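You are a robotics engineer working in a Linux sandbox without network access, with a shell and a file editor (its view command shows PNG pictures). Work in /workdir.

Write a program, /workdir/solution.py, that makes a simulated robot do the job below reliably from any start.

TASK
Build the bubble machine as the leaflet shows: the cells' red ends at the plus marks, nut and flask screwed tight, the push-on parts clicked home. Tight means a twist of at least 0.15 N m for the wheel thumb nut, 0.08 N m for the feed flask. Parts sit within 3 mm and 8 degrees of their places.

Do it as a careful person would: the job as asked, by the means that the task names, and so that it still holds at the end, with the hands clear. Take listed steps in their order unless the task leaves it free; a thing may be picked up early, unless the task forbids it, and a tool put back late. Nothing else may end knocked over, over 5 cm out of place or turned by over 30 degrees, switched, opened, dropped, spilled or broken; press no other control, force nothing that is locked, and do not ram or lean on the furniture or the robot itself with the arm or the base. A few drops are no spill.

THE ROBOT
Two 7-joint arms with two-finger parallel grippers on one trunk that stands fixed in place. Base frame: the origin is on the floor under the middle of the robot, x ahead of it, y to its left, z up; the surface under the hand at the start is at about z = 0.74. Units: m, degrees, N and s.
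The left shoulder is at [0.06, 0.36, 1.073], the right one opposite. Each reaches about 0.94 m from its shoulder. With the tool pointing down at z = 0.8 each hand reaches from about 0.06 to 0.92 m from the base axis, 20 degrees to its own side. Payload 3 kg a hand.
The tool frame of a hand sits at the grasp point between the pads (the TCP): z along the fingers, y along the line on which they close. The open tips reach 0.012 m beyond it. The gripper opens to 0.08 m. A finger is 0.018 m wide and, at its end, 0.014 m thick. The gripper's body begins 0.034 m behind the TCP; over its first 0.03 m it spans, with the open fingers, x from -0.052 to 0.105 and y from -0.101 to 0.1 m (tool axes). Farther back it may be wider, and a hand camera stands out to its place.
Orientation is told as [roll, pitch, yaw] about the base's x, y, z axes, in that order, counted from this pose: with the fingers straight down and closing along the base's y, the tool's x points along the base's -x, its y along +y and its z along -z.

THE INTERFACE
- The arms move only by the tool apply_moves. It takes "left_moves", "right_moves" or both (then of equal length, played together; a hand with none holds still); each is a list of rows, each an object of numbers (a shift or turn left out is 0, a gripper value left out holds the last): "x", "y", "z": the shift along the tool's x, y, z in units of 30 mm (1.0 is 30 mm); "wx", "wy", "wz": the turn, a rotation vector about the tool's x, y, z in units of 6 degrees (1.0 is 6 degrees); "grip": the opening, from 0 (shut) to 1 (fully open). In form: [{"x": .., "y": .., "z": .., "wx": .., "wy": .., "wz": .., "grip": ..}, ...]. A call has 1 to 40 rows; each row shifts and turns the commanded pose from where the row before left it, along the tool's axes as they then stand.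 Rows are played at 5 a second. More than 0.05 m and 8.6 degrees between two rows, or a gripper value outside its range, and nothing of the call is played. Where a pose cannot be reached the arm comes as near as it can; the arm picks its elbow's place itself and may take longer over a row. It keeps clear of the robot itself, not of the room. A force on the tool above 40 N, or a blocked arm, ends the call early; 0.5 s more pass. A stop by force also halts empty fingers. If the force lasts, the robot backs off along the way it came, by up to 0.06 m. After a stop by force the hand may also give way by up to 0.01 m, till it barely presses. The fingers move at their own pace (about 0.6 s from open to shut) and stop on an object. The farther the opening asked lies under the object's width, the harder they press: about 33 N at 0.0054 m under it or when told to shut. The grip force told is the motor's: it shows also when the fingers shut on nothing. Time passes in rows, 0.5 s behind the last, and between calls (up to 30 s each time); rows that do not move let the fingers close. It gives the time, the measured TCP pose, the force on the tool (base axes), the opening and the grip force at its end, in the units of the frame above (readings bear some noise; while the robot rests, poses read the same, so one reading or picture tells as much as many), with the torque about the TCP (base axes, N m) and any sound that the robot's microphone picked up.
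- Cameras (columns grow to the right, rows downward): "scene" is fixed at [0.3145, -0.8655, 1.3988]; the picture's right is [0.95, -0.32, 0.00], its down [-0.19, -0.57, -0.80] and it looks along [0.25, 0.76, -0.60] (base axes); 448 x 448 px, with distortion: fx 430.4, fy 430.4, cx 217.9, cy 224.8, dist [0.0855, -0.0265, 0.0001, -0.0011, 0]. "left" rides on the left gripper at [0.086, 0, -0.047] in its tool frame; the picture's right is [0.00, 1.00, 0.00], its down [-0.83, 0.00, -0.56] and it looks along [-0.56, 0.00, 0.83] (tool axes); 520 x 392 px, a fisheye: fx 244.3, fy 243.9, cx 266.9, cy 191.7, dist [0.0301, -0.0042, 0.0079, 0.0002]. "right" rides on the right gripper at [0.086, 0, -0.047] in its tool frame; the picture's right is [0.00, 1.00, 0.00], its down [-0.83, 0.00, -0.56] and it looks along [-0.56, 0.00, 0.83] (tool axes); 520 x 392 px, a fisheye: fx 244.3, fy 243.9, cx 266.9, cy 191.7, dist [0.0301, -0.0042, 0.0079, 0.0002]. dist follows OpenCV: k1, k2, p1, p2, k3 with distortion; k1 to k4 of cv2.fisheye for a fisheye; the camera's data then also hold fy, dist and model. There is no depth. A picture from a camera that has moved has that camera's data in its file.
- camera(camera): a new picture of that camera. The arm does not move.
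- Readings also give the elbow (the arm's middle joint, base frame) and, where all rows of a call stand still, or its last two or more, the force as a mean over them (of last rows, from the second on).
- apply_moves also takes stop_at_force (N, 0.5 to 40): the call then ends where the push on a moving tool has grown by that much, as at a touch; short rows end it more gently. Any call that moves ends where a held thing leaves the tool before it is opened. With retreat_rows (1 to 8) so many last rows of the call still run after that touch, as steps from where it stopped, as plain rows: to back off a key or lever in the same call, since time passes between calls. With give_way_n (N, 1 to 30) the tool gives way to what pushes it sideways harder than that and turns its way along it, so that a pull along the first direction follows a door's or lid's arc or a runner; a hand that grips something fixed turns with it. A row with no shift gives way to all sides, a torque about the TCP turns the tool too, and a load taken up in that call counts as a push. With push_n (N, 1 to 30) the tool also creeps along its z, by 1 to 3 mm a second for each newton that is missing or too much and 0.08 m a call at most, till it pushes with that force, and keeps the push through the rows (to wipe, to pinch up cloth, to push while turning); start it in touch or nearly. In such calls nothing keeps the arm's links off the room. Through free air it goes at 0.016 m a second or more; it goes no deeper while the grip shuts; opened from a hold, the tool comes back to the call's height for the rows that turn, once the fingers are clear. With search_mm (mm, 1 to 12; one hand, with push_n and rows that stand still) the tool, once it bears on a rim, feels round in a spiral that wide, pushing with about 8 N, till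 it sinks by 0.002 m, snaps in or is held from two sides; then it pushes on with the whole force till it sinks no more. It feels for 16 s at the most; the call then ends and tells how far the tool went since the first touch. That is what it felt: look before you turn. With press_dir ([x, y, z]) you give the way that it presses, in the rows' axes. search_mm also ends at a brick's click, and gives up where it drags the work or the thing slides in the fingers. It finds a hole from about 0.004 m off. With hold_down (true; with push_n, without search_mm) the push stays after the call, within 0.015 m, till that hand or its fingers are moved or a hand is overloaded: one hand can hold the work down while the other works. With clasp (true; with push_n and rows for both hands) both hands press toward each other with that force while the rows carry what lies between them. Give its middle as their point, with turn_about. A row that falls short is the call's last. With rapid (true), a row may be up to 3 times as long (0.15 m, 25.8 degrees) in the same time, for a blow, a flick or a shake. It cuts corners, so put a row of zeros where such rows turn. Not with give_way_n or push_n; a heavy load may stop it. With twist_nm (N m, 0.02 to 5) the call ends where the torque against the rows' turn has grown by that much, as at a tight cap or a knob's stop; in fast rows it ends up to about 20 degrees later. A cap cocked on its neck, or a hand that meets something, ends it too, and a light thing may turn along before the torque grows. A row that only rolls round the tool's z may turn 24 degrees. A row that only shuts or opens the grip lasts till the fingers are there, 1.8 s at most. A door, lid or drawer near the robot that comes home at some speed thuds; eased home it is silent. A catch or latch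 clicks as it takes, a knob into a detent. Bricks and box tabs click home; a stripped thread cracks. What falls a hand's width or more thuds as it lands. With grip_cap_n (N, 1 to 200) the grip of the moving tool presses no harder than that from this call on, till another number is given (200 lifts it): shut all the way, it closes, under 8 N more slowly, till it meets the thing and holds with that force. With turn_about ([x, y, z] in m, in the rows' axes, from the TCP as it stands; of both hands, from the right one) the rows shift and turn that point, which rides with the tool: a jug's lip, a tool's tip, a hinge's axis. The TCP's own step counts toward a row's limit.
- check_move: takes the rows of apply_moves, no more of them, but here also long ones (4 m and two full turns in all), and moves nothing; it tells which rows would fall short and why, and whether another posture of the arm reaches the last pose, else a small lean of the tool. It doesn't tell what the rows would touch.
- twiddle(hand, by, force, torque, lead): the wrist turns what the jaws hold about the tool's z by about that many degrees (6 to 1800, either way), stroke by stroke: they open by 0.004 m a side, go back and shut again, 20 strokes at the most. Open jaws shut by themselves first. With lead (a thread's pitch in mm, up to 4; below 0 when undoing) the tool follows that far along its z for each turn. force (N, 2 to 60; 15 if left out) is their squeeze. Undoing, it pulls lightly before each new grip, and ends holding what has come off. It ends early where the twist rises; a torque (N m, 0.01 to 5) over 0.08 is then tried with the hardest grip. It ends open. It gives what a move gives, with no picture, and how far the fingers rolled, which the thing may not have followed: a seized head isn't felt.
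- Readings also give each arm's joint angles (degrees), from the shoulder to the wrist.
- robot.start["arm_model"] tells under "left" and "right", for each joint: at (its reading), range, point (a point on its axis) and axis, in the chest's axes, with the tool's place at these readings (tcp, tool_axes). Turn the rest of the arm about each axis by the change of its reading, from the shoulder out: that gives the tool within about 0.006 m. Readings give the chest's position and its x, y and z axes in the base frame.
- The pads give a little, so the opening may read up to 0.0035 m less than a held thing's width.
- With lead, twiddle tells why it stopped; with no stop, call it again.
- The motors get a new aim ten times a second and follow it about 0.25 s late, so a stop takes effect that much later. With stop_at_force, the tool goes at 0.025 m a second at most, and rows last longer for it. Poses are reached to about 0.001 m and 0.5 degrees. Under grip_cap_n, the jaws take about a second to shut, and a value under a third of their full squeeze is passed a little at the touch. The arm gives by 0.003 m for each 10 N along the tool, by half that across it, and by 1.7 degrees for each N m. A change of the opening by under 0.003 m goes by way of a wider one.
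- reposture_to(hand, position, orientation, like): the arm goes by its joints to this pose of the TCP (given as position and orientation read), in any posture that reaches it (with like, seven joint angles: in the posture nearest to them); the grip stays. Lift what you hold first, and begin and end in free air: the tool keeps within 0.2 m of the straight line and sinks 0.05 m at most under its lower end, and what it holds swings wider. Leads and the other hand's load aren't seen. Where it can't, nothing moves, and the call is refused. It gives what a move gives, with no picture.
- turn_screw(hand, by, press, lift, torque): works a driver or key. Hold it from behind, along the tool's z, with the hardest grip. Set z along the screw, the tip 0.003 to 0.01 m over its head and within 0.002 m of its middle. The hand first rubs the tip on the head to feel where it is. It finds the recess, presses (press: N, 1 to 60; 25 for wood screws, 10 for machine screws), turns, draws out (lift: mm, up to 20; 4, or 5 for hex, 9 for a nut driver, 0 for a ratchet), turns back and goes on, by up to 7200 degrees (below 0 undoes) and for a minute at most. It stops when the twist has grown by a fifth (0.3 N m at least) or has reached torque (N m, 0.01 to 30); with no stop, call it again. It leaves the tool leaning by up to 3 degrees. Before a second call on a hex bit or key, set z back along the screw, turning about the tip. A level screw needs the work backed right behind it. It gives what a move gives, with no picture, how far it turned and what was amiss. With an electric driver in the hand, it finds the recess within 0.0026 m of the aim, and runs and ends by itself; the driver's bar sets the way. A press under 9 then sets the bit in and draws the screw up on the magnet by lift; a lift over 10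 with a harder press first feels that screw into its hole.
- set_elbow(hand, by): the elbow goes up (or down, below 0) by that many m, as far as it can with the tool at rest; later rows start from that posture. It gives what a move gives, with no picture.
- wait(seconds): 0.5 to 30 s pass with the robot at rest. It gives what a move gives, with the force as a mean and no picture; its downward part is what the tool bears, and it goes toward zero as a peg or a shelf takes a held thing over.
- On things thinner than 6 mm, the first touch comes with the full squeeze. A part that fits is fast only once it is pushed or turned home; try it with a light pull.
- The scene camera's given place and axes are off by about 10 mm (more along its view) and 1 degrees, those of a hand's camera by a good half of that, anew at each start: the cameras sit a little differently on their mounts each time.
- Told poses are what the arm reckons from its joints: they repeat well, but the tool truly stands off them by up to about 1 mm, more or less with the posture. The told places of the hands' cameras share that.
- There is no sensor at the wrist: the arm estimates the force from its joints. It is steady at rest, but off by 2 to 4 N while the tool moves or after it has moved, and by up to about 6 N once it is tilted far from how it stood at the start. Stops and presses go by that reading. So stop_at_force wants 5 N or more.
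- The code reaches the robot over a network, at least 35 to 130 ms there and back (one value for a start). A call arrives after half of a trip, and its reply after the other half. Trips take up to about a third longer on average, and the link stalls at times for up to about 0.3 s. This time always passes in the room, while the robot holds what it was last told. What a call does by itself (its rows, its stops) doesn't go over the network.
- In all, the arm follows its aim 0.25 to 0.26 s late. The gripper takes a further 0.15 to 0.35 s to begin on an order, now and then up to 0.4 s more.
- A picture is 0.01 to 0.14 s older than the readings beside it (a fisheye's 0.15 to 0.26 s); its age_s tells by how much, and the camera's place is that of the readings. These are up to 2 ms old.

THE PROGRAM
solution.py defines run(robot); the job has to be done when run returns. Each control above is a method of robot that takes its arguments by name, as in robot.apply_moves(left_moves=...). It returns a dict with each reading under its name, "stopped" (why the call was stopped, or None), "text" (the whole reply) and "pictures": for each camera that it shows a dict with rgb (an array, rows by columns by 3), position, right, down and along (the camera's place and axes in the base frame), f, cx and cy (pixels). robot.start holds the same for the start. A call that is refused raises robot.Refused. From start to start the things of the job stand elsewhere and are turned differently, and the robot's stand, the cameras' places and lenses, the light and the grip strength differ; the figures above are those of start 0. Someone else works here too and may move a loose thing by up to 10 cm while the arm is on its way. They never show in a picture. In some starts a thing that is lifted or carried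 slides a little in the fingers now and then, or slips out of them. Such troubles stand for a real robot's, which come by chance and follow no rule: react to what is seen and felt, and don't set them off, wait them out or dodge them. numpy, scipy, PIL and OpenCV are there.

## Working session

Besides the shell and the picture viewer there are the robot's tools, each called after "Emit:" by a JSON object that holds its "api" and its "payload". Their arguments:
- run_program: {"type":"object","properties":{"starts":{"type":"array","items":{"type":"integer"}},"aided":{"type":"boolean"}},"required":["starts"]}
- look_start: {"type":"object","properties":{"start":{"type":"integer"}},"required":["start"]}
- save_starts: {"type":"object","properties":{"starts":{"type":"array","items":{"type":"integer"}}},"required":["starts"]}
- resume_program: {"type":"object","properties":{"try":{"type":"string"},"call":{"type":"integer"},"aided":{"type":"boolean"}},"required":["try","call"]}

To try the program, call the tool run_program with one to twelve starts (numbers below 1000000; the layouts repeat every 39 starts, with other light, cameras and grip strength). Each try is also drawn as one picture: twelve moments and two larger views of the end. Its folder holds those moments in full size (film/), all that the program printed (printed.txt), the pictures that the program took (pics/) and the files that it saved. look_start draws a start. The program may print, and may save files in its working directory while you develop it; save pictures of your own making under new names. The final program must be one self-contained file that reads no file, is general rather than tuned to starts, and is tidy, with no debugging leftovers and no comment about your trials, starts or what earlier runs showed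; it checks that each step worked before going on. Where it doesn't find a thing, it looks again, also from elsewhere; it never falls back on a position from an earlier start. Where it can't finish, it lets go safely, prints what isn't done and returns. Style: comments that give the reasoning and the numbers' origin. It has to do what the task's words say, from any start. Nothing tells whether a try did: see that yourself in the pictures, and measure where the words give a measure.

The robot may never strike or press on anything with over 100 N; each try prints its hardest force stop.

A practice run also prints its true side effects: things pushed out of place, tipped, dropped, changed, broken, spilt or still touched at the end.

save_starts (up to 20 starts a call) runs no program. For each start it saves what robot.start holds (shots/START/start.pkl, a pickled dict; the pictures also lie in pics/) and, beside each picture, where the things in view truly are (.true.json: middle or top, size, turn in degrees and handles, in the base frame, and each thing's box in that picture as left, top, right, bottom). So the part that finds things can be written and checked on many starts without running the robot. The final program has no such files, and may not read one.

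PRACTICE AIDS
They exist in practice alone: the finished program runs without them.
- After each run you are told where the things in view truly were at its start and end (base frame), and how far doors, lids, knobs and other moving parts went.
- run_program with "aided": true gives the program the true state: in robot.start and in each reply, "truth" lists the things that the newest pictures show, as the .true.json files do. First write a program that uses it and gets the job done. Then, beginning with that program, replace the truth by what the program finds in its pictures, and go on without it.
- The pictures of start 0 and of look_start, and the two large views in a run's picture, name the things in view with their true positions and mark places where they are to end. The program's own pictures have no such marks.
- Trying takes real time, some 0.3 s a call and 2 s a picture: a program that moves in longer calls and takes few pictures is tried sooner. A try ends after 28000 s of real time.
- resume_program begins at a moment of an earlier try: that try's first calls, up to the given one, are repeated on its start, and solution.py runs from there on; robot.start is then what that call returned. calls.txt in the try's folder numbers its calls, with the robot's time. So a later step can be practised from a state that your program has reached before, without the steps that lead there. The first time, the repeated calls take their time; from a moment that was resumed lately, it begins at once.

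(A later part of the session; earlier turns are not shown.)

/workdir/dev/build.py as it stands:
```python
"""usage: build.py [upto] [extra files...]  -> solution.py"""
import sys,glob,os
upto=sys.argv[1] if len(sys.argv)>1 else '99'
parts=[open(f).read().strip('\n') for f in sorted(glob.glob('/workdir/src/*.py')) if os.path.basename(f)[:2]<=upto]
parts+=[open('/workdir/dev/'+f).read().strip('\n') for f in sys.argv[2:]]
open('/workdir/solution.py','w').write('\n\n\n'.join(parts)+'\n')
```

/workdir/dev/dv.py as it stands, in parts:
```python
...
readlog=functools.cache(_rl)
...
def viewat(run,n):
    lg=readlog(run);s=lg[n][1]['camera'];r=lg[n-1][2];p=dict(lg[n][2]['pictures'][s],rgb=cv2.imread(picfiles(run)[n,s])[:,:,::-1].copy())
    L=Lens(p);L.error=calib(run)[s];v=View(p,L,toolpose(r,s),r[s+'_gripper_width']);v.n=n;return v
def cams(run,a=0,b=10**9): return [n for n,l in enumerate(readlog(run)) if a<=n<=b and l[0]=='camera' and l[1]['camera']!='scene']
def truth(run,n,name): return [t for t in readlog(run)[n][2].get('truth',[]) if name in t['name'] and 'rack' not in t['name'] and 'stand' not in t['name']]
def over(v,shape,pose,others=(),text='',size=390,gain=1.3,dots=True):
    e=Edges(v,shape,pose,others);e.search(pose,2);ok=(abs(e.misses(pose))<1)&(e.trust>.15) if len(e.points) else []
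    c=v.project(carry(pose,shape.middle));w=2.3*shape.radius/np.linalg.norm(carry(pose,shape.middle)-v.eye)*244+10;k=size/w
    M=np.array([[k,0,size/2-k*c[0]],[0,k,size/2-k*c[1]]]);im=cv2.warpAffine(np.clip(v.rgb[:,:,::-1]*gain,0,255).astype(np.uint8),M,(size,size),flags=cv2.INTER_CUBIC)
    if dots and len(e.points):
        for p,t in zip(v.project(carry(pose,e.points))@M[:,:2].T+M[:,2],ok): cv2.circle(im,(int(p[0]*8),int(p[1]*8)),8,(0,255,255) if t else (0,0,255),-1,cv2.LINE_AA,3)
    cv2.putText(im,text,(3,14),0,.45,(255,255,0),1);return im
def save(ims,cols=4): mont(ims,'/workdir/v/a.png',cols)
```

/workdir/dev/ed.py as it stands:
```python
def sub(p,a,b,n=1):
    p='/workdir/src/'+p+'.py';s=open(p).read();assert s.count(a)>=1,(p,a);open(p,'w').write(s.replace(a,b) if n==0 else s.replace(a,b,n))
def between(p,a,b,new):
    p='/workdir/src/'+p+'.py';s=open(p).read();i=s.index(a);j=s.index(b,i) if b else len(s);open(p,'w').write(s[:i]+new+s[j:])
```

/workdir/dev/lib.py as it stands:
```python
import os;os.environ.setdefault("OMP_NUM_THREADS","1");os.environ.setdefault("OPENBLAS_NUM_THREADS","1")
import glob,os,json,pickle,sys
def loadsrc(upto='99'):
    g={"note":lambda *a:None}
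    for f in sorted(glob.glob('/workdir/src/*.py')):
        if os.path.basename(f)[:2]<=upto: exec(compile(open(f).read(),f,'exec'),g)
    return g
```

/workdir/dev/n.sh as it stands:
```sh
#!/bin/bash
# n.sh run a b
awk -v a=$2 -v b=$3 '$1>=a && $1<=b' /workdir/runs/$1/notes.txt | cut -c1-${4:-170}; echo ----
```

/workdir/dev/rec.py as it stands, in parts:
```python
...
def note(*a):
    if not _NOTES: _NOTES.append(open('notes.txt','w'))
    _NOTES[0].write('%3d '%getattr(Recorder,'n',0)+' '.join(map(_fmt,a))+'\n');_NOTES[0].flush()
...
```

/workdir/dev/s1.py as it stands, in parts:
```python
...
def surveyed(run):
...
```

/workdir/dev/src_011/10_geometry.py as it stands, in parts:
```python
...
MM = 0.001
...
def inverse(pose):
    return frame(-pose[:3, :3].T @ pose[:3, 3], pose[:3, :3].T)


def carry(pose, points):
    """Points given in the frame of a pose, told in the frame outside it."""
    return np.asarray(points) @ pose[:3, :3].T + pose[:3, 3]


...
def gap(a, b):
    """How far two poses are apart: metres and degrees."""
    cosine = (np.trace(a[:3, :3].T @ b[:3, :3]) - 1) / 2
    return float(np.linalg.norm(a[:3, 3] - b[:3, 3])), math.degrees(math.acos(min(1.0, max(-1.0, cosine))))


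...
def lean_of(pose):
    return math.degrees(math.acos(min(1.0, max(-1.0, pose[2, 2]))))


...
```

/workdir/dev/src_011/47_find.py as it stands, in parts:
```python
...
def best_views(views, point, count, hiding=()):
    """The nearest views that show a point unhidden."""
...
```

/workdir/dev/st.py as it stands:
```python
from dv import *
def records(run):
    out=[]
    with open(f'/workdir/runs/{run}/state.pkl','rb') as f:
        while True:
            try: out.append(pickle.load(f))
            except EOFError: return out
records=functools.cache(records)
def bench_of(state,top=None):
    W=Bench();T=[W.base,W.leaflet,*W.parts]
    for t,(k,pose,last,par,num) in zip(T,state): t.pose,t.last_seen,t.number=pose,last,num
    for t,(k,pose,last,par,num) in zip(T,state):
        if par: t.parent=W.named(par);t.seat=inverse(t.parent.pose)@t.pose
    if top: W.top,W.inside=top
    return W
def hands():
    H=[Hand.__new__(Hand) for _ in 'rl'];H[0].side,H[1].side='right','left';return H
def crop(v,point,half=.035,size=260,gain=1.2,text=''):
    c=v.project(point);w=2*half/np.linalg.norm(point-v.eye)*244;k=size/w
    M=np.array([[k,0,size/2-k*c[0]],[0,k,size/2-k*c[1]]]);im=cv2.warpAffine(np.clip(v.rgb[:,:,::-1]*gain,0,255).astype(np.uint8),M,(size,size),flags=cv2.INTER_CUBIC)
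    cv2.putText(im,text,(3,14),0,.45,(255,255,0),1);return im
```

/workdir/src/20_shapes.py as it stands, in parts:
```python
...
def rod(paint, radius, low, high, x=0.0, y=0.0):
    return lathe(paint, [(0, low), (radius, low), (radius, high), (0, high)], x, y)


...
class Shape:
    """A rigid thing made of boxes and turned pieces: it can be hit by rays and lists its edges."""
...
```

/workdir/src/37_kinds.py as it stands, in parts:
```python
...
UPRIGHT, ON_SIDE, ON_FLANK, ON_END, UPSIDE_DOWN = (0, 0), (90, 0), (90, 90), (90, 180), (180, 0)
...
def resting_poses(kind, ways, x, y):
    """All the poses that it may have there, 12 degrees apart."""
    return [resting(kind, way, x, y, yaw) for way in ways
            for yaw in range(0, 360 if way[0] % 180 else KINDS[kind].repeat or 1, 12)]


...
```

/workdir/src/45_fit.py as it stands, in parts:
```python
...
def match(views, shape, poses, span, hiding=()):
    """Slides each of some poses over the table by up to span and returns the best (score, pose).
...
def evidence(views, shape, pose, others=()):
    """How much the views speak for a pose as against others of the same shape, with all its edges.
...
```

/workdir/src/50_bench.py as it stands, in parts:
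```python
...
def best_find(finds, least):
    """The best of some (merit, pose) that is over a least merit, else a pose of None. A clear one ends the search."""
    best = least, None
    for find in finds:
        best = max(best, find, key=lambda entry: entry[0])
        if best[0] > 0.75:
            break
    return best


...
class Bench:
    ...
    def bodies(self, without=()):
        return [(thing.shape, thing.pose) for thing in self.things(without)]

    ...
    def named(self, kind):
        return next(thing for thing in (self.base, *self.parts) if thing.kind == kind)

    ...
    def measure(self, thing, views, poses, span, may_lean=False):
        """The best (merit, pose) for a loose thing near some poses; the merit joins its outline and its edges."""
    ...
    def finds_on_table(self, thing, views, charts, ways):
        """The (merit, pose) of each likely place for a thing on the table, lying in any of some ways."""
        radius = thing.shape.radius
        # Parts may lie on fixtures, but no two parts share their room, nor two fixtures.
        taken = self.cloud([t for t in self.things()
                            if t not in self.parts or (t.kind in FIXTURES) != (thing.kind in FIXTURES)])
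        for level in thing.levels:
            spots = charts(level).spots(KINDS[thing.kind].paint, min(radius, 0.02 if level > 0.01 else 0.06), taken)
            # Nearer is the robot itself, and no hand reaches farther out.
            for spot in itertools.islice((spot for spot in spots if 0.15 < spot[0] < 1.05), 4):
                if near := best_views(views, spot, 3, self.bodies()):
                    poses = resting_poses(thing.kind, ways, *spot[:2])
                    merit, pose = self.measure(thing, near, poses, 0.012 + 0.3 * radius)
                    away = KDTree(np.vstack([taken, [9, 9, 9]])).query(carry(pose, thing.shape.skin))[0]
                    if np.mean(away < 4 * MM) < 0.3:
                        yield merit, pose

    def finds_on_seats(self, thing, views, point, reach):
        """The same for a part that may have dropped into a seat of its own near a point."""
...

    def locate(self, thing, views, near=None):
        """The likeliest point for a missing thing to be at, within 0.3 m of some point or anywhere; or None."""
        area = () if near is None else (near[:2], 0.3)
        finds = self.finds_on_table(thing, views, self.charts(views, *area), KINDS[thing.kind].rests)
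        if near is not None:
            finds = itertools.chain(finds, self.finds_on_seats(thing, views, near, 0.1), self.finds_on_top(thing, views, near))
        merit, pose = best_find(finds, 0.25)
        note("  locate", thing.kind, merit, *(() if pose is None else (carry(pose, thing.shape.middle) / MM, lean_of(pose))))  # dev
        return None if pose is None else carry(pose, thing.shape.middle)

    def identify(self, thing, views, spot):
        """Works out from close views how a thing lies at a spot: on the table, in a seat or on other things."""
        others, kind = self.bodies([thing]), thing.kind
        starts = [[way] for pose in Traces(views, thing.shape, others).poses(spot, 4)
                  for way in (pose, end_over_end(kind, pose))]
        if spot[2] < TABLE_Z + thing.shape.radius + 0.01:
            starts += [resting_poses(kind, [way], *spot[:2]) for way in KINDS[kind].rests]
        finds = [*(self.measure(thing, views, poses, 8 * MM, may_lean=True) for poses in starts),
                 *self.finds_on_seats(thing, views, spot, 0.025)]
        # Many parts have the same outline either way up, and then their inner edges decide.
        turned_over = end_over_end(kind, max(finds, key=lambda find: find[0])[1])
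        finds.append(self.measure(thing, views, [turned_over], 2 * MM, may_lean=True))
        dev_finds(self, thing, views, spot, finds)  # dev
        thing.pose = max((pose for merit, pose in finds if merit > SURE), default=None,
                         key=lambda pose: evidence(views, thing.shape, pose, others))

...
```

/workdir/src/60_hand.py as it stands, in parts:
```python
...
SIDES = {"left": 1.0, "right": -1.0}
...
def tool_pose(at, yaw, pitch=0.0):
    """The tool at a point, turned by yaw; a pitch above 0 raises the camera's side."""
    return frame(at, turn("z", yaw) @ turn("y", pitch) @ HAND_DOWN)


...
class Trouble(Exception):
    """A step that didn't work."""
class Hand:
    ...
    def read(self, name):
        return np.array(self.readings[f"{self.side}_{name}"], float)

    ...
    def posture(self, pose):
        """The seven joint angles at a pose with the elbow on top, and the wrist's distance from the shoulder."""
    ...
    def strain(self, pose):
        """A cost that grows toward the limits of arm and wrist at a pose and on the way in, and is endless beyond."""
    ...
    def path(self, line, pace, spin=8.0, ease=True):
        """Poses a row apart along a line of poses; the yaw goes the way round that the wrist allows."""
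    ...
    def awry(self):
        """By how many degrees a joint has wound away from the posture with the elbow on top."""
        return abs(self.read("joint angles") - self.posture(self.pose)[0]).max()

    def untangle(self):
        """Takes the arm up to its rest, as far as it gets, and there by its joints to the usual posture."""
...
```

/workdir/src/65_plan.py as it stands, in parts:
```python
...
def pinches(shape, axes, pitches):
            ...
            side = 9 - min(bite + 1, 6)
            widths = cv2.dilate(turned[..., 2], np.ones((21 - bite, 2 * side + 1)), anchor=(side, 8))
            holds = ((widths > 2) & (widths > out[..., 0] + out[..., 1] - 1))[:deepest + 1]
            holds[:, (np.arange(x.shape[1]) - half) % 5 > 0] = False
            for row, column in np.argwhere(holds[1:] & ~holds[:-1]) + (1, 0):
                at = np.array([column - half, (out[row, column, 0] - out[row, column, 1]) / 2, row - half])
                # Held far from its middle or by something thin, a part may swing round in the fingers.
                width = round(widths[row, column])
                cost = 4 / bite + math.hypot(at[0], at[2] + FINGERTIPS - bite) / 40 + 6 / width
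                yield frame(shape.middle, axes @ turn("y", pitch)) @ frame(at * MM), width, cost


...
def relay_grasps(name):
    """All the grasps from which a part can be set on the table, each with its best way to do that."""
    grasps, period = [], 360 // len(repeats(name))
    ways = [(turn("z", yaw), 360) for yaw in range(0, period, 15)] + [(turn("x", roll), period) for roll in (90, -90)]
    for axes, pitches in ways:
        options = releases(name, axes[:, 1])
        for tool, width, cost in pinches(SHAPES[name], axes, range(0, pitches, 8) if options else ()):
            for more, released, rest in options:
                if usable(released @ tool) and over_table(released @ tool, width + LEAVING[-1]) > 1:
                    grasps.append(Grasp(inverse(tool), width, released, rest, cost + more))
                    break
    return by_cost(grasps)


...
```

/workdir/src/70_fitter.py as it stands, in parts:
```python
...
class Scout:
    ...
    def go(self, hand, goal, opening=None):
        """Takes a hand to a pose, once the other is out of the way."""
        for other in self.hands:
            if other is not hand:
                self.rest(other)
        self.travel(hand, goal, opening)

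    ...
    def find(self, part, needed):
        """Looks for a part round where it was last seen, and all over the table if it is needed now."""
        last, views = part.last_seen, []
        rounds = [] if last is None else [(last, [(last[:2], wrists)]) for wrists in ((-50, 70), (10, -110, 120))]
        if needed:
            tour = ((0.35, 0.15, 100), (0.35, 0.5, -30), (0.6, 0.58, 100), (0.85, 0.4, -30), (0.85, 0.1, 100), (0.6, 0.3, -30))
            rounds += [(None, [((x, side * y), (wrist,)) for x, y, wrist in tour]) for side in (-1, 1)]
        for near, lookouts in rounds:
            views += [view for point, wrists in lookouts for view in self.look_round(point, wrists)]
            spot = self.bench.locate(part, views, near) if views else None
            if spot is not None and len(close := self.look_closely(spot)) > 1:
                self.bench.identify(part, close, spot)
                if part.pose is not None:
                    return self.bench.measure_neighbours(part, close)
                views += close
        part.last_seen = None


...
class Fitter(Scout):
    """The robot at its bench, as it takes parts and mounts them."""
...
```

```bash
cd /workdir/dev; pgrep -af "p1.py|s1.py"; cat /tmp/s1a.txt /tmp/p1.txt; grep -h "search\|locate" ../runs/011_start22/notes.txt | head -28; python - <<'E'
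import s1
from s1 import *
s1.VERB=1
W=surveyed('011_start22')
print([t for t in readlog('011_start22')[0][2]['truth'] if 'cover' in t['name']])
E
```

```text
011_start10 40s [('cover', np.float64(5.1)), ('motor', 'doubt')]
011_start2 37s []
011_start5 21s []
011_start7 16s []
011_start12 19s []
011_start13 24s [('knob', 'doubt')]
010_start4 42s [('flask', 'doubt'), ('motor', 'doubt')]
010_start25 24s []
005_start3
8s cell:r2+2 cell:r6+2 knob:r2+2 cover:r1+4 [wand r2+1 [ 0.66 -0.19]>[ 0.7  -0.56] 4>4 w14 0>0] gearbox:l0+1 motor:r0+1 fan:l0+1 dish:r0+1 duct:l0+1 wick:r1+1 hub:r0+2 wand:r0+3 wand:r1+3 wand:r0+6 wand:r0+6 wand:r1+6 wand:r0+7 nut:r0+1 arm:r1+5 flask:r1+0
005_start8
19s [cell l3+2 [0.5  0.39]>[0.55 0.48] 2>2 w50 90>90] cell:l1+2 cell:l3+2 knob:r1+2 cover:l5+4 [arm r3+4 [0.64 0.05]>[ 0.66 -0.38] 12>12 w29 0>0] gearbox:l0+0 motor:l1+1 fan:l1+0 dish:l0+5 duct:l1+1 wick:r0+1 hub:r1+2 wand:r0+3 wand:r0+3 wand:r1+6 wand:r1+6 wand:r1+6 wand:r4+6 nut:r0+1 arm:r1+2 flask:l0+0
005_start9
9s cell:r13+2 [cell l2+2 [0.53 0.13]>[0.48 0.21] 2>2 w50 90>90] cell:l1+2 knob:r1+2 cover:r2+4 gearbox:l0+0 MOTOR!NONE
005_start16
10s cell:l2+2 cell:l2+2 knob:l0+2 cover:l1+4 [flask l2+2 [0.81 0.06]>[0.76 0.5 ] 12>12 w34 0>0] gearbox:l0+0 motor:l0+1 fan:l1+0 dish:l0+4 [duct l2+1 [0.86 0.39]>[0.81 0.36] 12>12 w56 0>0] duct:l0+1 wick:l0+1 hub:r1+2 wand:r0+3 wand:r0+3 wand:r0+6 wand:r0+6 wand:r1+6 wand:l1+6 nut:r0+1 arm:r1+2 flask:l0+0
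005_start23
48s cell:l1+2 [cell l3+2 [0.53 0.17]>[0.55 0.42] 2>2 w50 90>90] cell:l1+2 knob:l1+2 cover:r1+4 [wick l1+2 [0.61 0.14]>[0.62 0.45] 4>4 w26 0>0] [flask r5+2 [0.63 0.08]>[ 0.8  -0.44] 37>52 w34 0>0] [wand r4+1 [ 0.55 -0.24]>[ 0.66 -0.45] 12>12 w14 0>0] [wand r2+1 [ 0.39 -0.17]>[ 0.43 -0.38] 4>4 w14 0>0] [arm r2+4 [ 0.7  -0.12]>[ 0.68 -0.58] 4>4 w29 0>0] gearbox:l0+0 motor:l0+1 fan:l0+0 dish:l0+5 duct:l0+1 wick:l0+1 hub:r0+2 wand:r0+3 wand:r1+3 wand:r0+6 wand:r0+6 wand:r1+7 wand:l6+6 nut:r0+1 arm:r0+2 flask:r0+0
005_start33
26s cell:l1+2 [cell l2+3 [0.51 0.16]>[0.55 0.2 ] 2>2 w13 90>90] cell:l1+2 knob:l4+2 cover:l1+4 [wand r3+1 [ 0.52 -0.28]>[ 0.54 -0.33] 12>12 w14 0>0] [arm r3+4 [ 0.7  -0.11]>[ 0.64 -0.6 ] 12>12 w29 0>0] gearbox:l0+0 motor:l0+1 fan:l0+0 dish:r1+1 duct:l0+1 wick:r1+1 hub:r0+2 wand:r0+3 wand:r0+3 wand:r0+6 wand:r0+6 wand:r1+6 wand:l1+6 nut:r0+1 arm:r0+2 flask:l0+0
 55   search hub 0.82 [774.8 -260.6 748.9] 0.00
 55   search cover 0.61 [471.8 -7.9 750.1] 0.00
 55   search rack 0.79 [510.0 158.9 745.0] 0.00
 55   search stand 0.61 [763.3 15.4 749.0] 0.00
 55   search duct 0.82 [536.9 319.5 768.0] 0.00
 55   search dish 0.88 [732.1 330.0 753.2] 0.00
 55   search nut 0.94 [651.0 -327.0 748.4] 0.00
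 55   search gearbox 0.77 [596.9 161.7 785.7] 0.00
 55   search wick 0.86 [664.0 245.8 766.6] 0.00
 55   search flask 0.77 [731.4 -27.1 770.0] 0.00
 55   search fan 0.82 [769.4 185.8 751.8] 0.00
 55   search wand 0.88 [575.9 -474.2 746.9] 0.00
 55   search wand 0.85 [735.3 -393.4 746.9] 0.00
 55   search wand 0.85 [525.8 -364.6 746.9] 0.00
 55   search wand 0.87 [508.1 -235.4 746.9] 0.00
 55   search wand 0.80 [459.2 -470.0 746.9] 0.00
 55   search wand 0.83 [484.3 -126.6 746.9] 0.00
 55   search cell 0.79 [516.6 203.1 750.9] 99.22
 55   search cell 0.65 [479.9 126.1 752.8] 90.00
 55   search arm 0.77 [764.7 -145.0 748.0] 0.00
 55   search knob 0.66 [423.9 -190.1 749.0] 0.00
 55   search motor 0.63 [715.9 120.5 759.5] 0.00
 72   locate wick 0.92 [811.4 450.7 753.0] 90.04
123   locate motor 0.52 [490.8 -75.0 759.5] 0.00
143   locate motor 0.41 [351.4 28.7 878.4] 47.72
173   locate dish 0.78 [762.5 389.9 753.2] 180.00
210   locate arm 0.78 [747.2 -526.8 748.0] 0.00
245   locate nut 0.96 [537.3 -666.8 748.4] 0.00
     search hub 0.82 [ 774.81 -260.61  748.9 ] 0.0
     search cover 0.61 [ 970.84 -247.59  750.15] 0.0
     search rack 0.79 [509.97 158.95 745.  ] 0.0
     search stand 0.6 [763.31  15.38 749.  ] 0.0
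     search duct 0.85 [536.61 319.47 768.  ] 0.0
     search dish 0.88 [732.06 330.03 753.25] 0.0
     search nut 0.93 [ 650.96 -327.03  748.42] 0.0
     search gearbox 0.77 [596.94 161.69 785.75] 0.0
     search wick 0.86 [663.94 245.82 766.65] 0.0
     search flask 0.8 [731.44 -27.08 770.  ] 0.0
     search fan 0.82 [769.38 185.86 751.75] 0.0
     search wand 0.88 [ 575.78 -474.4   746.95] 0.0
     search wand 0.85 [ 735.27 -393.47  746.95] 0.0
     search wand 0.85 [ 525.8  -364.68  746.95] 0.0
     search wand 0.85 [ 508.09 -235.51  746.95] 0.0
     search wand 0.78 [ 459.03 -470.1   746.95] 0.0
     search wand 0.84 [ 484.26 -126.62  746.95] 0.0
     search cell 0.66 [516.28 203.09 751.08] 100.31
     search cell 0.65 [479.85 126.11 752.76] 90.0
     search arm 0.77 [ 764.71 -144.98  748.  ] 0.0
     search knob 0.66 [ 423.89 -190.05  749.02] 0.0
     search motor 0.62 [715.96 120.54 759.5 ] 0.0
011_start22 25s [('cover', np.float64(553.4))]
[{'name': 'battery cover', 'centre': [0.472, -0.008, 0.75], 'size': [0.13, 0.032, 0.02], 'yaw': -91.0, 'tilt': 0, 'foot_top_z': [0.74, 0.76]}]
```

```bash
cd /workdir/dev; cat > /tmp/e4.py <<'E'
import sys;sys.path.insert(0,'/workdir/dev')
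from ed import *
sub('65_plan','cost = 4 / bite','cost = 8 / bite')
sub('65_plan','range(0, pitches, 8) if options','np.arange(0, pitches, 7.5) if options')
sub('50_bench','''                        yield merit, pose

''','''                        yield merit * (0.75 if self.by_leaflet(spot) else 1), pose

    def by_leaflet(self, point):
        """Whether a point lies where the leaflet's print or its white margin may pass for a part."""
        if self.leaflet.pose is None:
            return point[0] > 0.95
        x, y, _ = carry(inverse(self.leaflet.pose), point)
        return y > -0.01 and abs(x) < self.leaflet.shape.high[0] + 0.05 + y

''')
E
python /tmp/e4.py; cat > k4.py <<'E'
from st import *
import time
G['note']=lambda *a:print('  ',*[np.round(x,2) if not isinstance(x,str) else x for x in a])
G['dev_finds']=lambda b,t,V,s,F:print('    finds',[(round(m,2),round(lean_of(p))) for m,p in F])
ims=[]
for r in sys.argv[2:]:
    run='011_start'+r;kind=sys.argv[1];N=[l for l in open(f'/workdir/runs/{run}/notes.txt')]
    i=[k for k,l in enumerate(N) if 'GYM '+kind in l][0];a=int([l for l in N[i:] if 'locate '+kind in l][0].split()[0])
    b=int([l for l in N[i:] if 'RESULT' in l][0].split()[0])
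    rec=min(records(run),key=lambda x:abs(x[1]-a))[2];W=bench_of(rec['state']);t=W.named(kind);t.pose=None
    C=cams(run,0,a)[-2:];V=[viewat(run,k) for k in C];T=truth(run,C[-1],kind)+truth(run,C[0],kind)
    if not T: print(run,'no truth');continue
    c=np.array(T[0]['centre']);print(run,C,c,T[0]['tilt']);s=W.locate(t,V,c+(.02,.01,0))
    A=best_views([viewat(run,k) for k in cams(run,C[0],b)],c,3,W.bodies());print('   dist',[round(np.linalg.norm(v.eye-c),2) for v in A])
    W.identify(t,A,c)
    for v in (V+A)[:3]: ims.append(crop(v,c,text=r) if t.pose is None else over(v,t.shape,t.pose,W.bodies([t]),r,size=260))
save(ims,6)
E
timeout 570 python k4.py motor 10 12 15 17 2 22 7
```

```text
011_start10 [182, 185] [0.525 0.343 0.752] 90
     locate motor 0.57 [617.6  613.95 751.98] 90.0
   dist [np.float64(0.17), np.float64(0.17), np.float64(0.17)]
    finds [(0.0, 97), (0.48, 90), (0.0, 144), (0.26, 28), (0.0, 119), (0.0, 61), (0.0, 71), (0.0, 109), (0.0, 0), (0.49, 91), (0.0, 89)]
011_start12 [218, 221] [ 0.772 -0.31   0.752] 90
     locate motor 0.55 [ 772.5  -309.56  752.13] 91.62
   dist [np.float64(0.17), np.float64(0.17), np.float64(0.17)]
    finds [(0.0, 129), (0.0, 51), (0.0, 57), (0.0, 123), (0.29, 15), (0.0, 163), (0.45, 91), (0.0, 78), (0.27, 0), (0.53, 90), (0.0, 90)]
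011_start15 [302, 305] [0.799 0.665 0.759] 0
     locate motor 0.64 [798.73 665.4  759.5 ] 0.0
   dist [np.float64(0.12), np.float64(0.14), np.float64(0.16)]
    finds [(0.63, 0), (0.0, 176), (0.28, 40), (0.0, 137), (0.33, 17), (0.0, 152), (0.36, 33), (0.0, 141), (0.63, 0), (0.0, 90), (0.0, 180)]
011_start17 [356, 359] [0.526 0.464 0.752] 90
     locate motor 0.65 [525.57 464.55 752.73] 88.98
   dist [np.float64(0.17), np.float64(0.17), np.float64(0.17)]
    finds [(0.0, 113), (0.3, 75), (0.0, 103), (0.44, 89), (0.49, 90), (0.28, 83), (0.24, 44), (0.0, 130), (0.0, 0), (0.57, 89), (0.0, 91)]
011_start2 [99, 102] [ 0.464 -0.1    0.752] 90
     locate motor 0.41 [456.79 -82.83 778.49] 70.73
   dist [np.float64(0.16), np.float64(0.19), np.float64(0.24)]
    finds [(0.42, 87), (0.3, 90), (0.2, 97), (0.28, 81), (0.0, 123), (0.35, 59), (0.3, 100), (0.4, 81), (0.31, 0), (0.55, 91), (0.0, 89)]
011_start22 [120, 123] [ 0.485 -0.071  0.758] 68
     locate motor 0.61 [ 739.57 -225.27  751.98] 90.0
   dist [np.float64(0.16), np.float64(0.17), np.float64(0.17)]
    finds [(0.28, 94), (0.23, 90), (0.25, 83), (0.25, 93), (0.35, 46), (0.0, 137), (0.25, 72), (0.0, 112), (0.4, 0), (0.56, 70), (0.34, 108)]
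011_start7 [251, 254] [0.569 0.528 0.752] 90
     locate motor 0.65 [569.14 527.42 752.12] 91.51
   dist [np.float64(0.26), np.float64(0.26), np.float64(0.27)]
    finds [(0.0, 123), (0.4, 63), (0.0, 143), (0.42, 35), (0.0, 144), (0.33, 31), (0.4, 32), (0.0, 148), (0.43, 0), (0.67, 91), (0.0, 89)]
```

View /workdir/v/a.png

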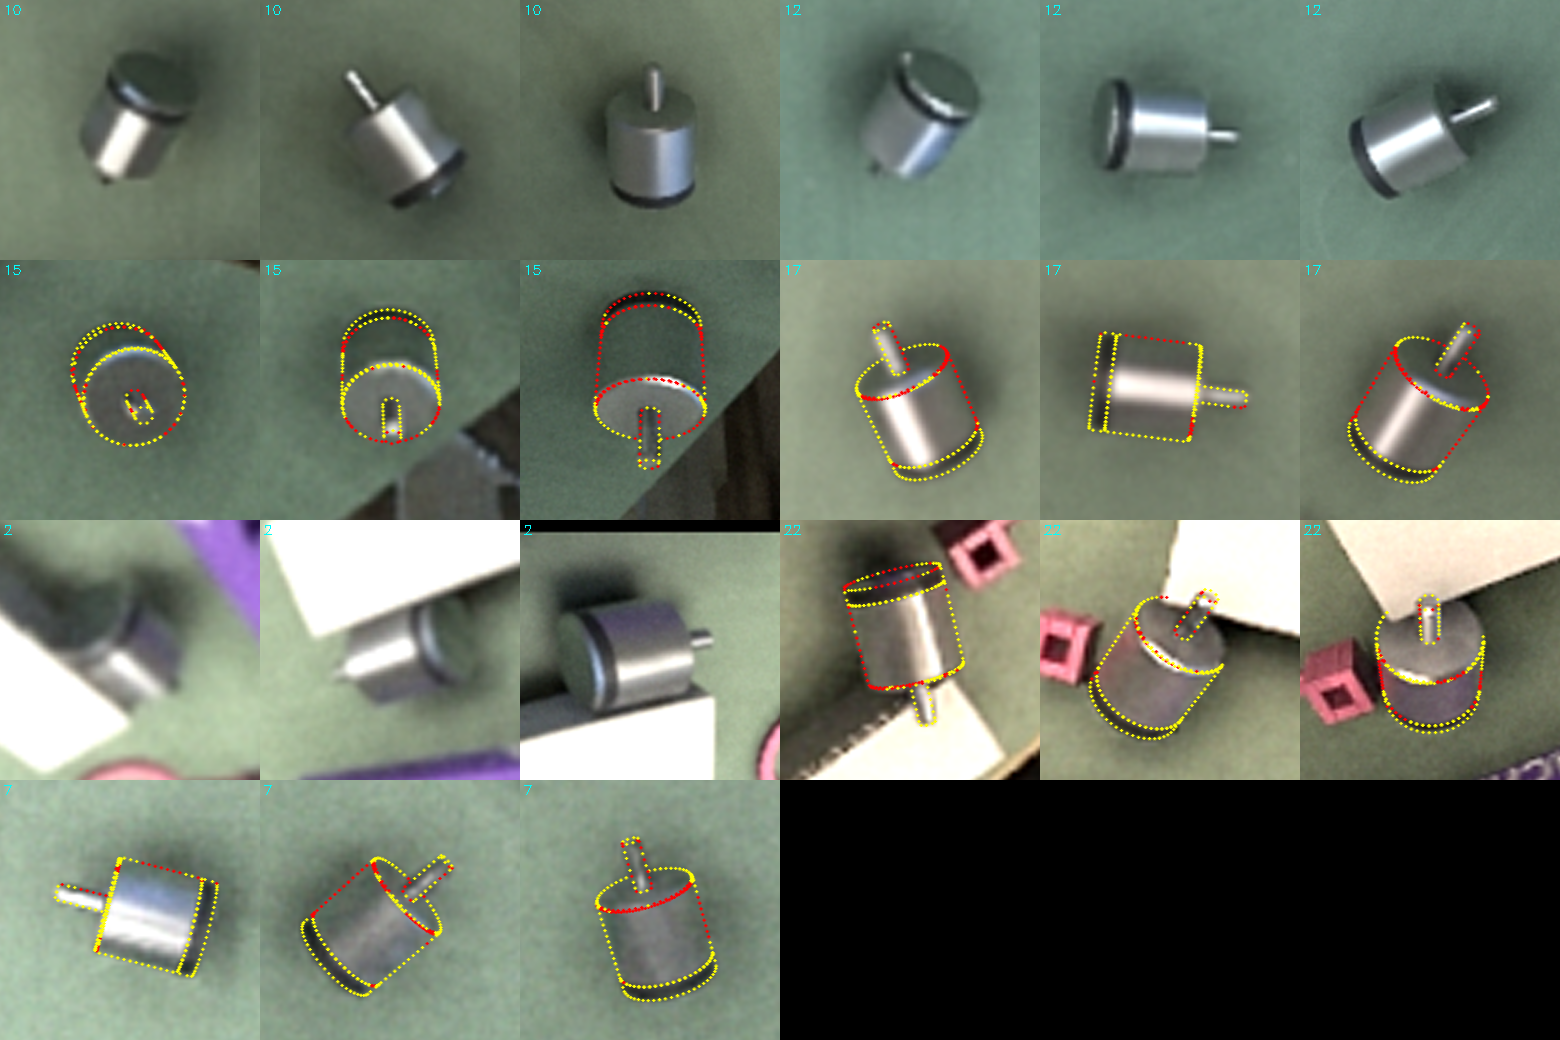

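```bash
cd /workdir/dev; cat > /tmp/e5.py <<'E'
import sys;sys.path.insert(0,'/workdir/dev')
from ed import *
between('35_models','    "motor": Shape','    "fan": Shape','''    "motor": Shape(rod("black", 12, 1.2, 4.8), rod("mirror", 11.6, 0.4, 1.2), rod("mirror", 12, 4.8, 25.2),
                   rod("steel", 2, 25.2, 38)),
''')
E
python /tmp/e5.py; cat > k5.py <<'E'
from st import *
# the motor's merit in every hover / close view, upright
for run in sys.argv[1:]:
    R=[x for x in records(run) if x[0]=='identify' and x[2]['state'][x[2]['index']+2][0]=='motor']
    for _,n,rec in R:
        W=bench_of(rec['state']);t=W.parts[rec['index']];V=[viewat(run,k) for k in rec['views']];O=W.bodies([t]);out=[]
        for way in (UPRIGHT,ON_SIDE):
            P=resting_poses('motor',[way],*rec['spot'][:2]);sc=match(V,t.shape,P,.008,O)[0];m,p=W.measure(t,V,P,.008,True);out.append(f'{lean_of(p):3.0f} sc {sc:.2f} m {m:.2f} ev {evidence(V,t.shape,p,O):4.0f}')
        T=rec['truth'];print(run,n,T and (round(np.linalg.norm(T['centre']-rec['spot'])/MM),T['tilt']),*out,sep=' | ')
E
timeout 570 python k4.py motor 10 12 17 2 22 7 > /tmp/k4.txt & python k5.py $(ls ../runs | grep 011_); wait; cat /tmp/k4.txt
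```

```text
011_start10 | 103 | (286, 0) |   0 sc -0.22 m 0.00 ev -170 |  90 sc -0.05 m 0.00 ev -182
011_start10 | 123 | (1, 0) |   0 sc 0.59 m 0.68 ev  206 |  90 sc 0.22 m 0.00 ev -136
011_start10 | 195 | (11, 90) |   0 sc 0.14 m 0.00 ev -139 |  91 sc 0.53 m 0.63 ev  178
011_start10 | 215 | (259, 90) |   0 sc -0.37 m 0.00 ev  -84 |  90 sc -0.23 m 0.00 ev -136
011_start12 | 231 | (10, 90) |   0 sc 0.25 m 0.26 ev  -98 |  91 sc 0.61 m 0.66 ev  177
011_start12 | 252 | (356, 90) |   0 sc 0.08 m 0.00 ev -164 |  90 sc 0.13 m 0.00 ev -156
011_start15 | 315 | (1, 0) |   0 sc 0.64 m 0.68 ev   70 |  92 sc 0.38 m 0.29 ev -132
011_start15 | 347 | (783, 0) |   0 sc 0.09 m 0.00 ev -163 |  90 sc 0.15 m 0.00 ev -181
011_start15 | 365 | (917, 0) |   0 sc -1.00 m 0.00 ev -215 |  90 sc -1.00 m 0.00 ev -258
011_start17 | 370 | (363, 90) |   0 sc 0.54 m 0.30 ev -157 |  89 sc 0.44 m 0.28 ev -151
011_start17 | 390 | (8, 90) |   0 sc 0.25 m 0.00 ev -141 |  90 sc 0.71 m 0.67 ev  119
011_start19 | 187 | (1, 0) |   0 sc 0.63 m 0.68 ev  177 |  84 sc 0.29 m 0.28 ev  -75
011_start19 | 257 | (1, 0) |   0 sc 0.67 m 0.71 ev  118 |  93 sc 0.43 m 0.27 ev -151
011_start2 | 114 | (244, 90) |   0 sc 0.14 m 0.00 ev  -71 |  90 sc 0.31 m 0.29 ev  -62
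011_start2 | 140 | (110, 90) |   0 sc 0.30 m 0.21 ev -123 |  94 sc 0.34 m 0.29 ev  -84
011_start22 | 134 | (7, 68) |   0 sc 0.43 m 0.39 ev  -49 |  71 sc 0.48 m 0.58 ev  153
011_start22 | 154 | (206, 68) |   0 sc 0.18 m 0.00 ev -133 |  90 sc 0.18 m 0.00 ev -180
011_start24 | 85 | (1, 0) |   0 sc 0.62 m 0.69 ev   28 |  90 sc 0.29 m 0.30 ev  -62
011_start27 | 294 | (1, 0) |   0 sc 0.24 m 0.00 ev  -67 |  90 sc 0.20 m 0.00 ev  -53
011_start7 | 267 | (226, 90) |   0 sc 0.03 m 0.00 ev -112 |  90 sc 0.05 m 0.00 ev  -85
011_start7 | 285 | (353, 90) |   0 sc -1.51 m 0.00 ev   -4 |  90 sc -1.53 m 0.00 ev   -0
011_start10 [182, 185] [0.525 0.343 0.752] 90
     locate motor 0.65 [524.22 342.54 752.14] 89.48
   dist [np.float64(0.17), np.float64(0.17), np.float64(0.17)]
    finds [(0.0, 80), (0.0, 100), (0.59, 91), (0.0, 94), (0.0, 3), (0.0, 177), (0.0, 59), (0.0, 121), (0.0, 0), (0.63, 91), (0.0, 89)]
011_start12 [218, 221] [ 0.772 -0.31   0.752] 90
     locate motor 0.67 [ 772.76 -310.08  752.07] 90.93
   dist [np.float64(0.17), np.float64(0.17), np.float64(0.17)]
    finds [(0.31, 135), (0.0, 43), (0.6, 91), (0.26, 89), (0.42, 103), (0.0, 63), (0.0, 141), (0.0, 39), (0.26, 0), (0.67, 91), (0.0, 89)]
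011_start17 [356, 359] [0.526 0.464 0.752] 90
     locate motor 0.74 [525.63 464.25 752.69] 88.9
   dist [np.float64(0.17), np.float64(0.17), np.float64(0.17)]
    finds [(0.66, 91), (0.29, 90), (0.31, 136), (0.0, 48), (0.17, 133), (0.0, 46), (0.28, 180), (0.26, 12), (0.0, 0), (0.68, 90), (0.0, 90)]
011_start2 [99, 102] [ 0.464 -0.1    0.752] 90
     locate motor 0.44 [445.2  -86.31 774.11] 53.53
   dist [np.float64(0.16), np.float64(0.19), np.float64(0.24)]
    finds [(0.27, 85), (0.0, 95), (0.33, 62), (0.26, 121), (0.28, 78), (0.22, 94), (0.31, 49), (0.23, 132), (0.33, 13), (0.55, 91), (0.0, 89)]
011_start22 [120, 123] [ 0.485 -0.071  0.758] 68
     locate motor 0.49 [490.42 -75.01 759.2 ] 0.0
   dist [np.float64(0.16), np.float64(0.17), np.float64(0.17)]
    finds [(0.0, 14), (0.0, 166), (0.0, 95), (0.0, 85), (0.25, 89), (0.0, 95), (0.25, 103), (0.0, 76), (0.38, 0), (0.57, 71), (0.26, 107)]
011_start7 [251, 254] [0.569 0.528 0.752] 90
     locate motor 0.69 [569.41 527.42 752.12] 91.44
   dist [np.float64(0.26), np.float64(0.26), np.float64(0.27)]
    finds [(0.67, 93), (0.42, 75), (0.43, 129), (0.0, 50), (0.61, 95), (0.35, 64), (0.54, 83), (0.35, 120), (0.44, 7), (0.71, 91), (0.0, 89)]
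```

```bash
cd /workdir/dev; ./n.sh 011_start27 280 300; cat reg.py replay.py slips.py; cat show.py
```

```text
281   locate motor 0.66 [565.5 44.2 778.6] 0.00
283   elbow left 0.21 0.13 0.66
288   elbow left 0.15 0.13 0.36
292   elbow left 0.15 0.14 0.37
294     find motor 137.68 0.61 [565.3 44.5 777.5] 0.00
294     truth [566.0 45.0 779.0] 0 0.00
294 motor RELAY left 2.02 1.41 46 38 [565.7 44.4 779.0] [585.2 404.7 761.0] 7.50 7.50 24 0.00 0.00
296   elbow left 0.19 0.14 0.91
299   hover 0.75 [-0.21 0.32 0.00] 0.00
----
"""refits the logged fits of 009 runs with the old and the new edge search"""
from dv import *
import lib
O={"note":lambda *a:None}
for f in sorted(glob.glob('/workdir/dev/src_010/*.py')): exec(compile(open(f).read(),f,'exec'),O)
rows=collections.defaultdict(list)
for run in ('009_start0','009_start6','009_start8'):
    for f in pickle.load(open(f'../runs/{run}/fits.pkl','rb')):
        if f['by'] not in ('check_hold','sits_right','measure','measure_base','measure_mounted') or len(f['views'])>1 or f['result'][1]<.5: continue
        n,side,tool,op,err=f['views'][0];lg=readlog(run);p=dict(lg[n][2]['pictures'][side],rgb=cv2.imread(picfiles(run)[n,side])[:,:,::-1].copy());out=[]
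        for g in (O,G):
            L=g['Lens'](p);L.error=err;v=g['View'](p,L,tool,op);S=g['SHAPES'];oth=[(S[k],q) for k,q in f['others']];p0=f['result'][0]
            q,a=g['fit']([v],S[f['kind']],shifted(p0,np.array([.7,-.7,0])*MM),FLAT,oth);b=g['fit']([v],S[f['kind']],shifted(p0,np.array([9,9,0])*MM),FLAT,oth,(2,),doubt=(1e-5,1e-4))[1];out.append((q,a,b))
        rows[f['kind']].append((gap(out[0][0],out[1][0])[0]/MM,out[0][1],out[1][1],out[0][2],out[1][2]))
for k,r in rows.items(): r=np.array(r);print(k,len(r),'shift %.2f max %.2f'%(r[:,0].mean(),r[:,0].max()),'agree',r[:,1:3].mean(0).round(2),'min',r[:,1:3].min(0).round(2),'false',r[:,3:].mean(0).round(2))
"""replay.py run [run...]: runs the run's own solution.py against its log, and keeps every fit in fits.pkl"""
from lib import *
import numpy as np,cv2
cv2.setNumThreads(1)
def readlog(run):
    out=[];f=open(f'/workdir/runs/{run}/log.pkl','rb')
    while True:
        try: out.append(pickle.load(f))
        except EOFError: break
    return out
import functools
@functools.cache
def picfiles(run):
    out={};lg=readlog(run)
    for c in ('left','right','scene'):
        out.update(zip([(n,c) for n,l in enumerate(lg) if c in (l[2].get('pictures') or {})],sorted(glob.glob(f'/workdir/runs/{run}/pics/*_{c}.png'),key=lambda f:int(os.path.basename(f).split('_')[0]))))
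    return out
class End(BaseException): pass
class Replay:
    class Refused(Exception): pass
    def __init__(s,run):
        s.run=run;s.log=readlog(run);s.n=0;s.start=s.reply(0)
    def reply(s,n):
        r=dict(s.log[n][2])
        if r.get('pictures'):
            r['pictures']={c:dict(p,rgb=cv2.imread(picfiles(s.run)[n,c])[:,:,::-1].copy(),n=n,side=c) for c,p in r['pictures'].items()}
        return r
    def __getattr__(s,name):
        def call(**kw):
            s.n+=1
            if s.n>=len(s.log) or s.log[s.n][0]!=name: raise End(f'{s.n} {name}')
            return s.reply(s.n)
        return call
def replay(run):
    g={};exec(compile(open(f'/workdir/runs/{run}/solution.py').read(),'solution.py','exec'),g)
    R=Replay(run);g['Recorder']=lambda r:r;g['note']=lambda *a:None;out=[];fit=g['fit'];init=g['View'].__init__
    def vinit(s,p,*a): init(s,p,*a);s.n=p['n'];s.side=p['side']
    g['View'].__init__=vinit;names={id(v):k for k,v in g['SHAPES'].items()}
    def myfit(views,shape,pose,*a,**k):
        r=fit(views,shape,pose,*a,**k);others=k.get('others',a[1] if len(a)>1 else ())
        out.append(dict(n=R.n,by=sys._getframe(1).f_code.co_name,views=[(v.n,v.side,v.tool,v.opening,v.lens.error) for v in views],kind=names[id(shape)],pose=pose,result=r,others=[(names[id(s)],p) for s,p in others]));return r
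    g['fit']=myfit
    try: g['run'](R)
    except BaseException as e: print('ended',R.n,repr(e))
    pickle.dump(out,open(f'/workdir/runs/{run}/fits.pkl','wb'))
if __name__=='__main__':
    for r in sys.argv[1:]: replay(r)
import sys,glob,pickle,numpy as np
def readlog(p):
    out=[]
    with open(p,'rb') as f:
        while True:
            try: out.append(pickle.load(f))
            except Exception: return out
for run in sorted(sum((glob.glob('/workdir/runs/%s*'%a) for a in sys.argv[1:]),[])):
    try: L=readlog(run+'/log.pkl')
    except Exception: continue
    st={};grips=0;R=dict(L[0][2])
    for i,(n,kw,r) in enumerate(L[1:],1):
        prev=dict(R);R.update(r)
        for s in('left','right'):
            if s+'_moves' not in kw: continue
            p=np.array(R[s+'_position']);q=np.array(prev[s+'_position'])
            if 'grip_cap_n' in kw: st[s]=dict(t=R['clock'],p=p,path=0,i=i);grips+=1
            elif s in st:
                st[s]['path']+=np.linalg.norm(p-q)
                if 'left the tool' in r['text'] and '(dev)' not in r['text']:
                    print(run[-14:],'call',i,'(+%d)'%(i-st[s]['i']),'grip#',grips,'dt %.1f'%(R['clock']-st[s]['t']),'calldt %.1f'%(R['clock']-prev['clock']),'away %.0f'%(1000*np.linalg.norm((p-st[s]['p'])[:2])),'up %.0f'%(1000*(p-st[s]['p'])[2]),'z %.0f'%(p[2]*1000-740),'rows',len(kw[s+'_moves']),r['stopped'][:22],[l for l in r['text'].split('\n') if 'heard' in l])
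    print(run[-14:],'grips',grips)
"""show.py run a b : calls a..b"""
from replay import *
def extra(r): return ' | '.join(l for l in r['text'].split('\n') if l and not l.startswith(('left_','right_','clock','chest')) and 'joints allow' not in l)
def show(run,a,b,names=()):
    lg=readlog(run)
    for n in range(a,b+1):
        name,kw,r=lg[n]
        side='left' if ('left_moves' in kw or kw.get('hand')=='left' or kw.get('camera')=='left') else 'right' if ('right_moves' in kw or kw.get('hand')=='right' or kw.get('camera')=='right') else side if n>a else 'right'
        k={x:(len(v) if x.endswith('moves') else v) for x,v in kw.items()}
        if side+'_position' in r:
            print(n,name,k,'t',r['clock'],np.round(np.array(r[side+'_position'])*1000,1),r[side+'_orientation'],'F',r[side+'_force'],'w',round(r[side+'_gripper_width']*1000,1),r[side+'_grasp_force'],extra(r)[:150])
        else: print(n,name,k)
        if name=='camera':
            for t in r.get('truth',[]):
                if any(x in t['name'] for x in names): print('      ',t['name'],t['centre'],t['yaw'],t['tilt'])
if __name__=='__main__': show(sys.argv[1],int(sys.argv[2]),int(sys.argv[3]),sys.argv[4:])
```

```bash
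cd /workdir/dev; cat > /tmp/e6.py <<'E'
import sys;sys.path.insert(0,'/workdir/dev')
from ed import *
sub('50_bench','''    def locate(self, thing, views, near=None):
        """The likeliest point for a missing thing to be at, within 0.3 m of some point or anywhere; or None."""''','''    def locate(self, thing, views, near, tried):
        """The likeliest point for a missing thing, within 0.3 m of one or anywhere, but for those tried; or None."""''')
between('50_bench','        merit, pose = best_find(finds, 0.25)','    def identify','''        spots = ((merit, carry(pose, thing.shape.middle)) for merit, pose in finds)
        merit, spot = best_find(((merit, spot) for merit, spot in spots
                                 if all(np.linalg.norm(spot - old) > 0.015 for old in tried)), 0.25)
        note("  locate", thing.kind, merit, *(() if spot is None else (spot / MM,)))  # dev
        return spot

''')
sub('50_bench','"""The best of some (merit, pose) that is over a least merit, else a pose of None.','"""The best of some (merit, place) that is over a least merit, else a place of None.')
sub('70_fitter','last, views = part.last_seen, []','last, views, tried = part.last_seen, [], []')
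sub('70_fitter','self.bench.locate(part, views, near)','self.bench.locate(part, views, near, tried)')
sub('70_fitter','''                views += close
''','''                views, tried = views + close, tried + [spot]
''')
E
python /tmp/e6.py; cat > x_tangle.py <<'E'
def _t(self):
    rng=np.random.default_rng(1)
    for h in self.hands:
        k=0
        while k<14:
            p=np.array([rng.uniform(.33,.85),SIDES[h.side]*rng.uniform(-.15,.55),.93]);t=tool_pose(p,rng.uniform(-180,180),rng.choice((-1,1))*rng.uniform(0,60))
            if p[0]>.7 and abs(p[1])<.4 or h.strain(t)>6: continue
            k+=1;c=h.readings['clock']
            try: self.go(h,t);print(h.side,p.round(2),'%.0f'%(180-lean_of(t)),'%.0fs'%(h.readings['clock']-c),h.read('joint angles').round(),h.posture(t)[0].round(),gap(h.pose,t))
            except Trouble as e: print(e)
        c=h.readings['clock'];h.untangle();print('untangled',h.readings['clock']-c,h.read('joint angles'),gap(h.pose,h.rest),h.awry(),h.readings['text'][-300:])
    raise Trouble('test over')
Fitter.survey=_t
E
python build.py 99 rec.py x_tangle.py
```

```text
(no output)
```

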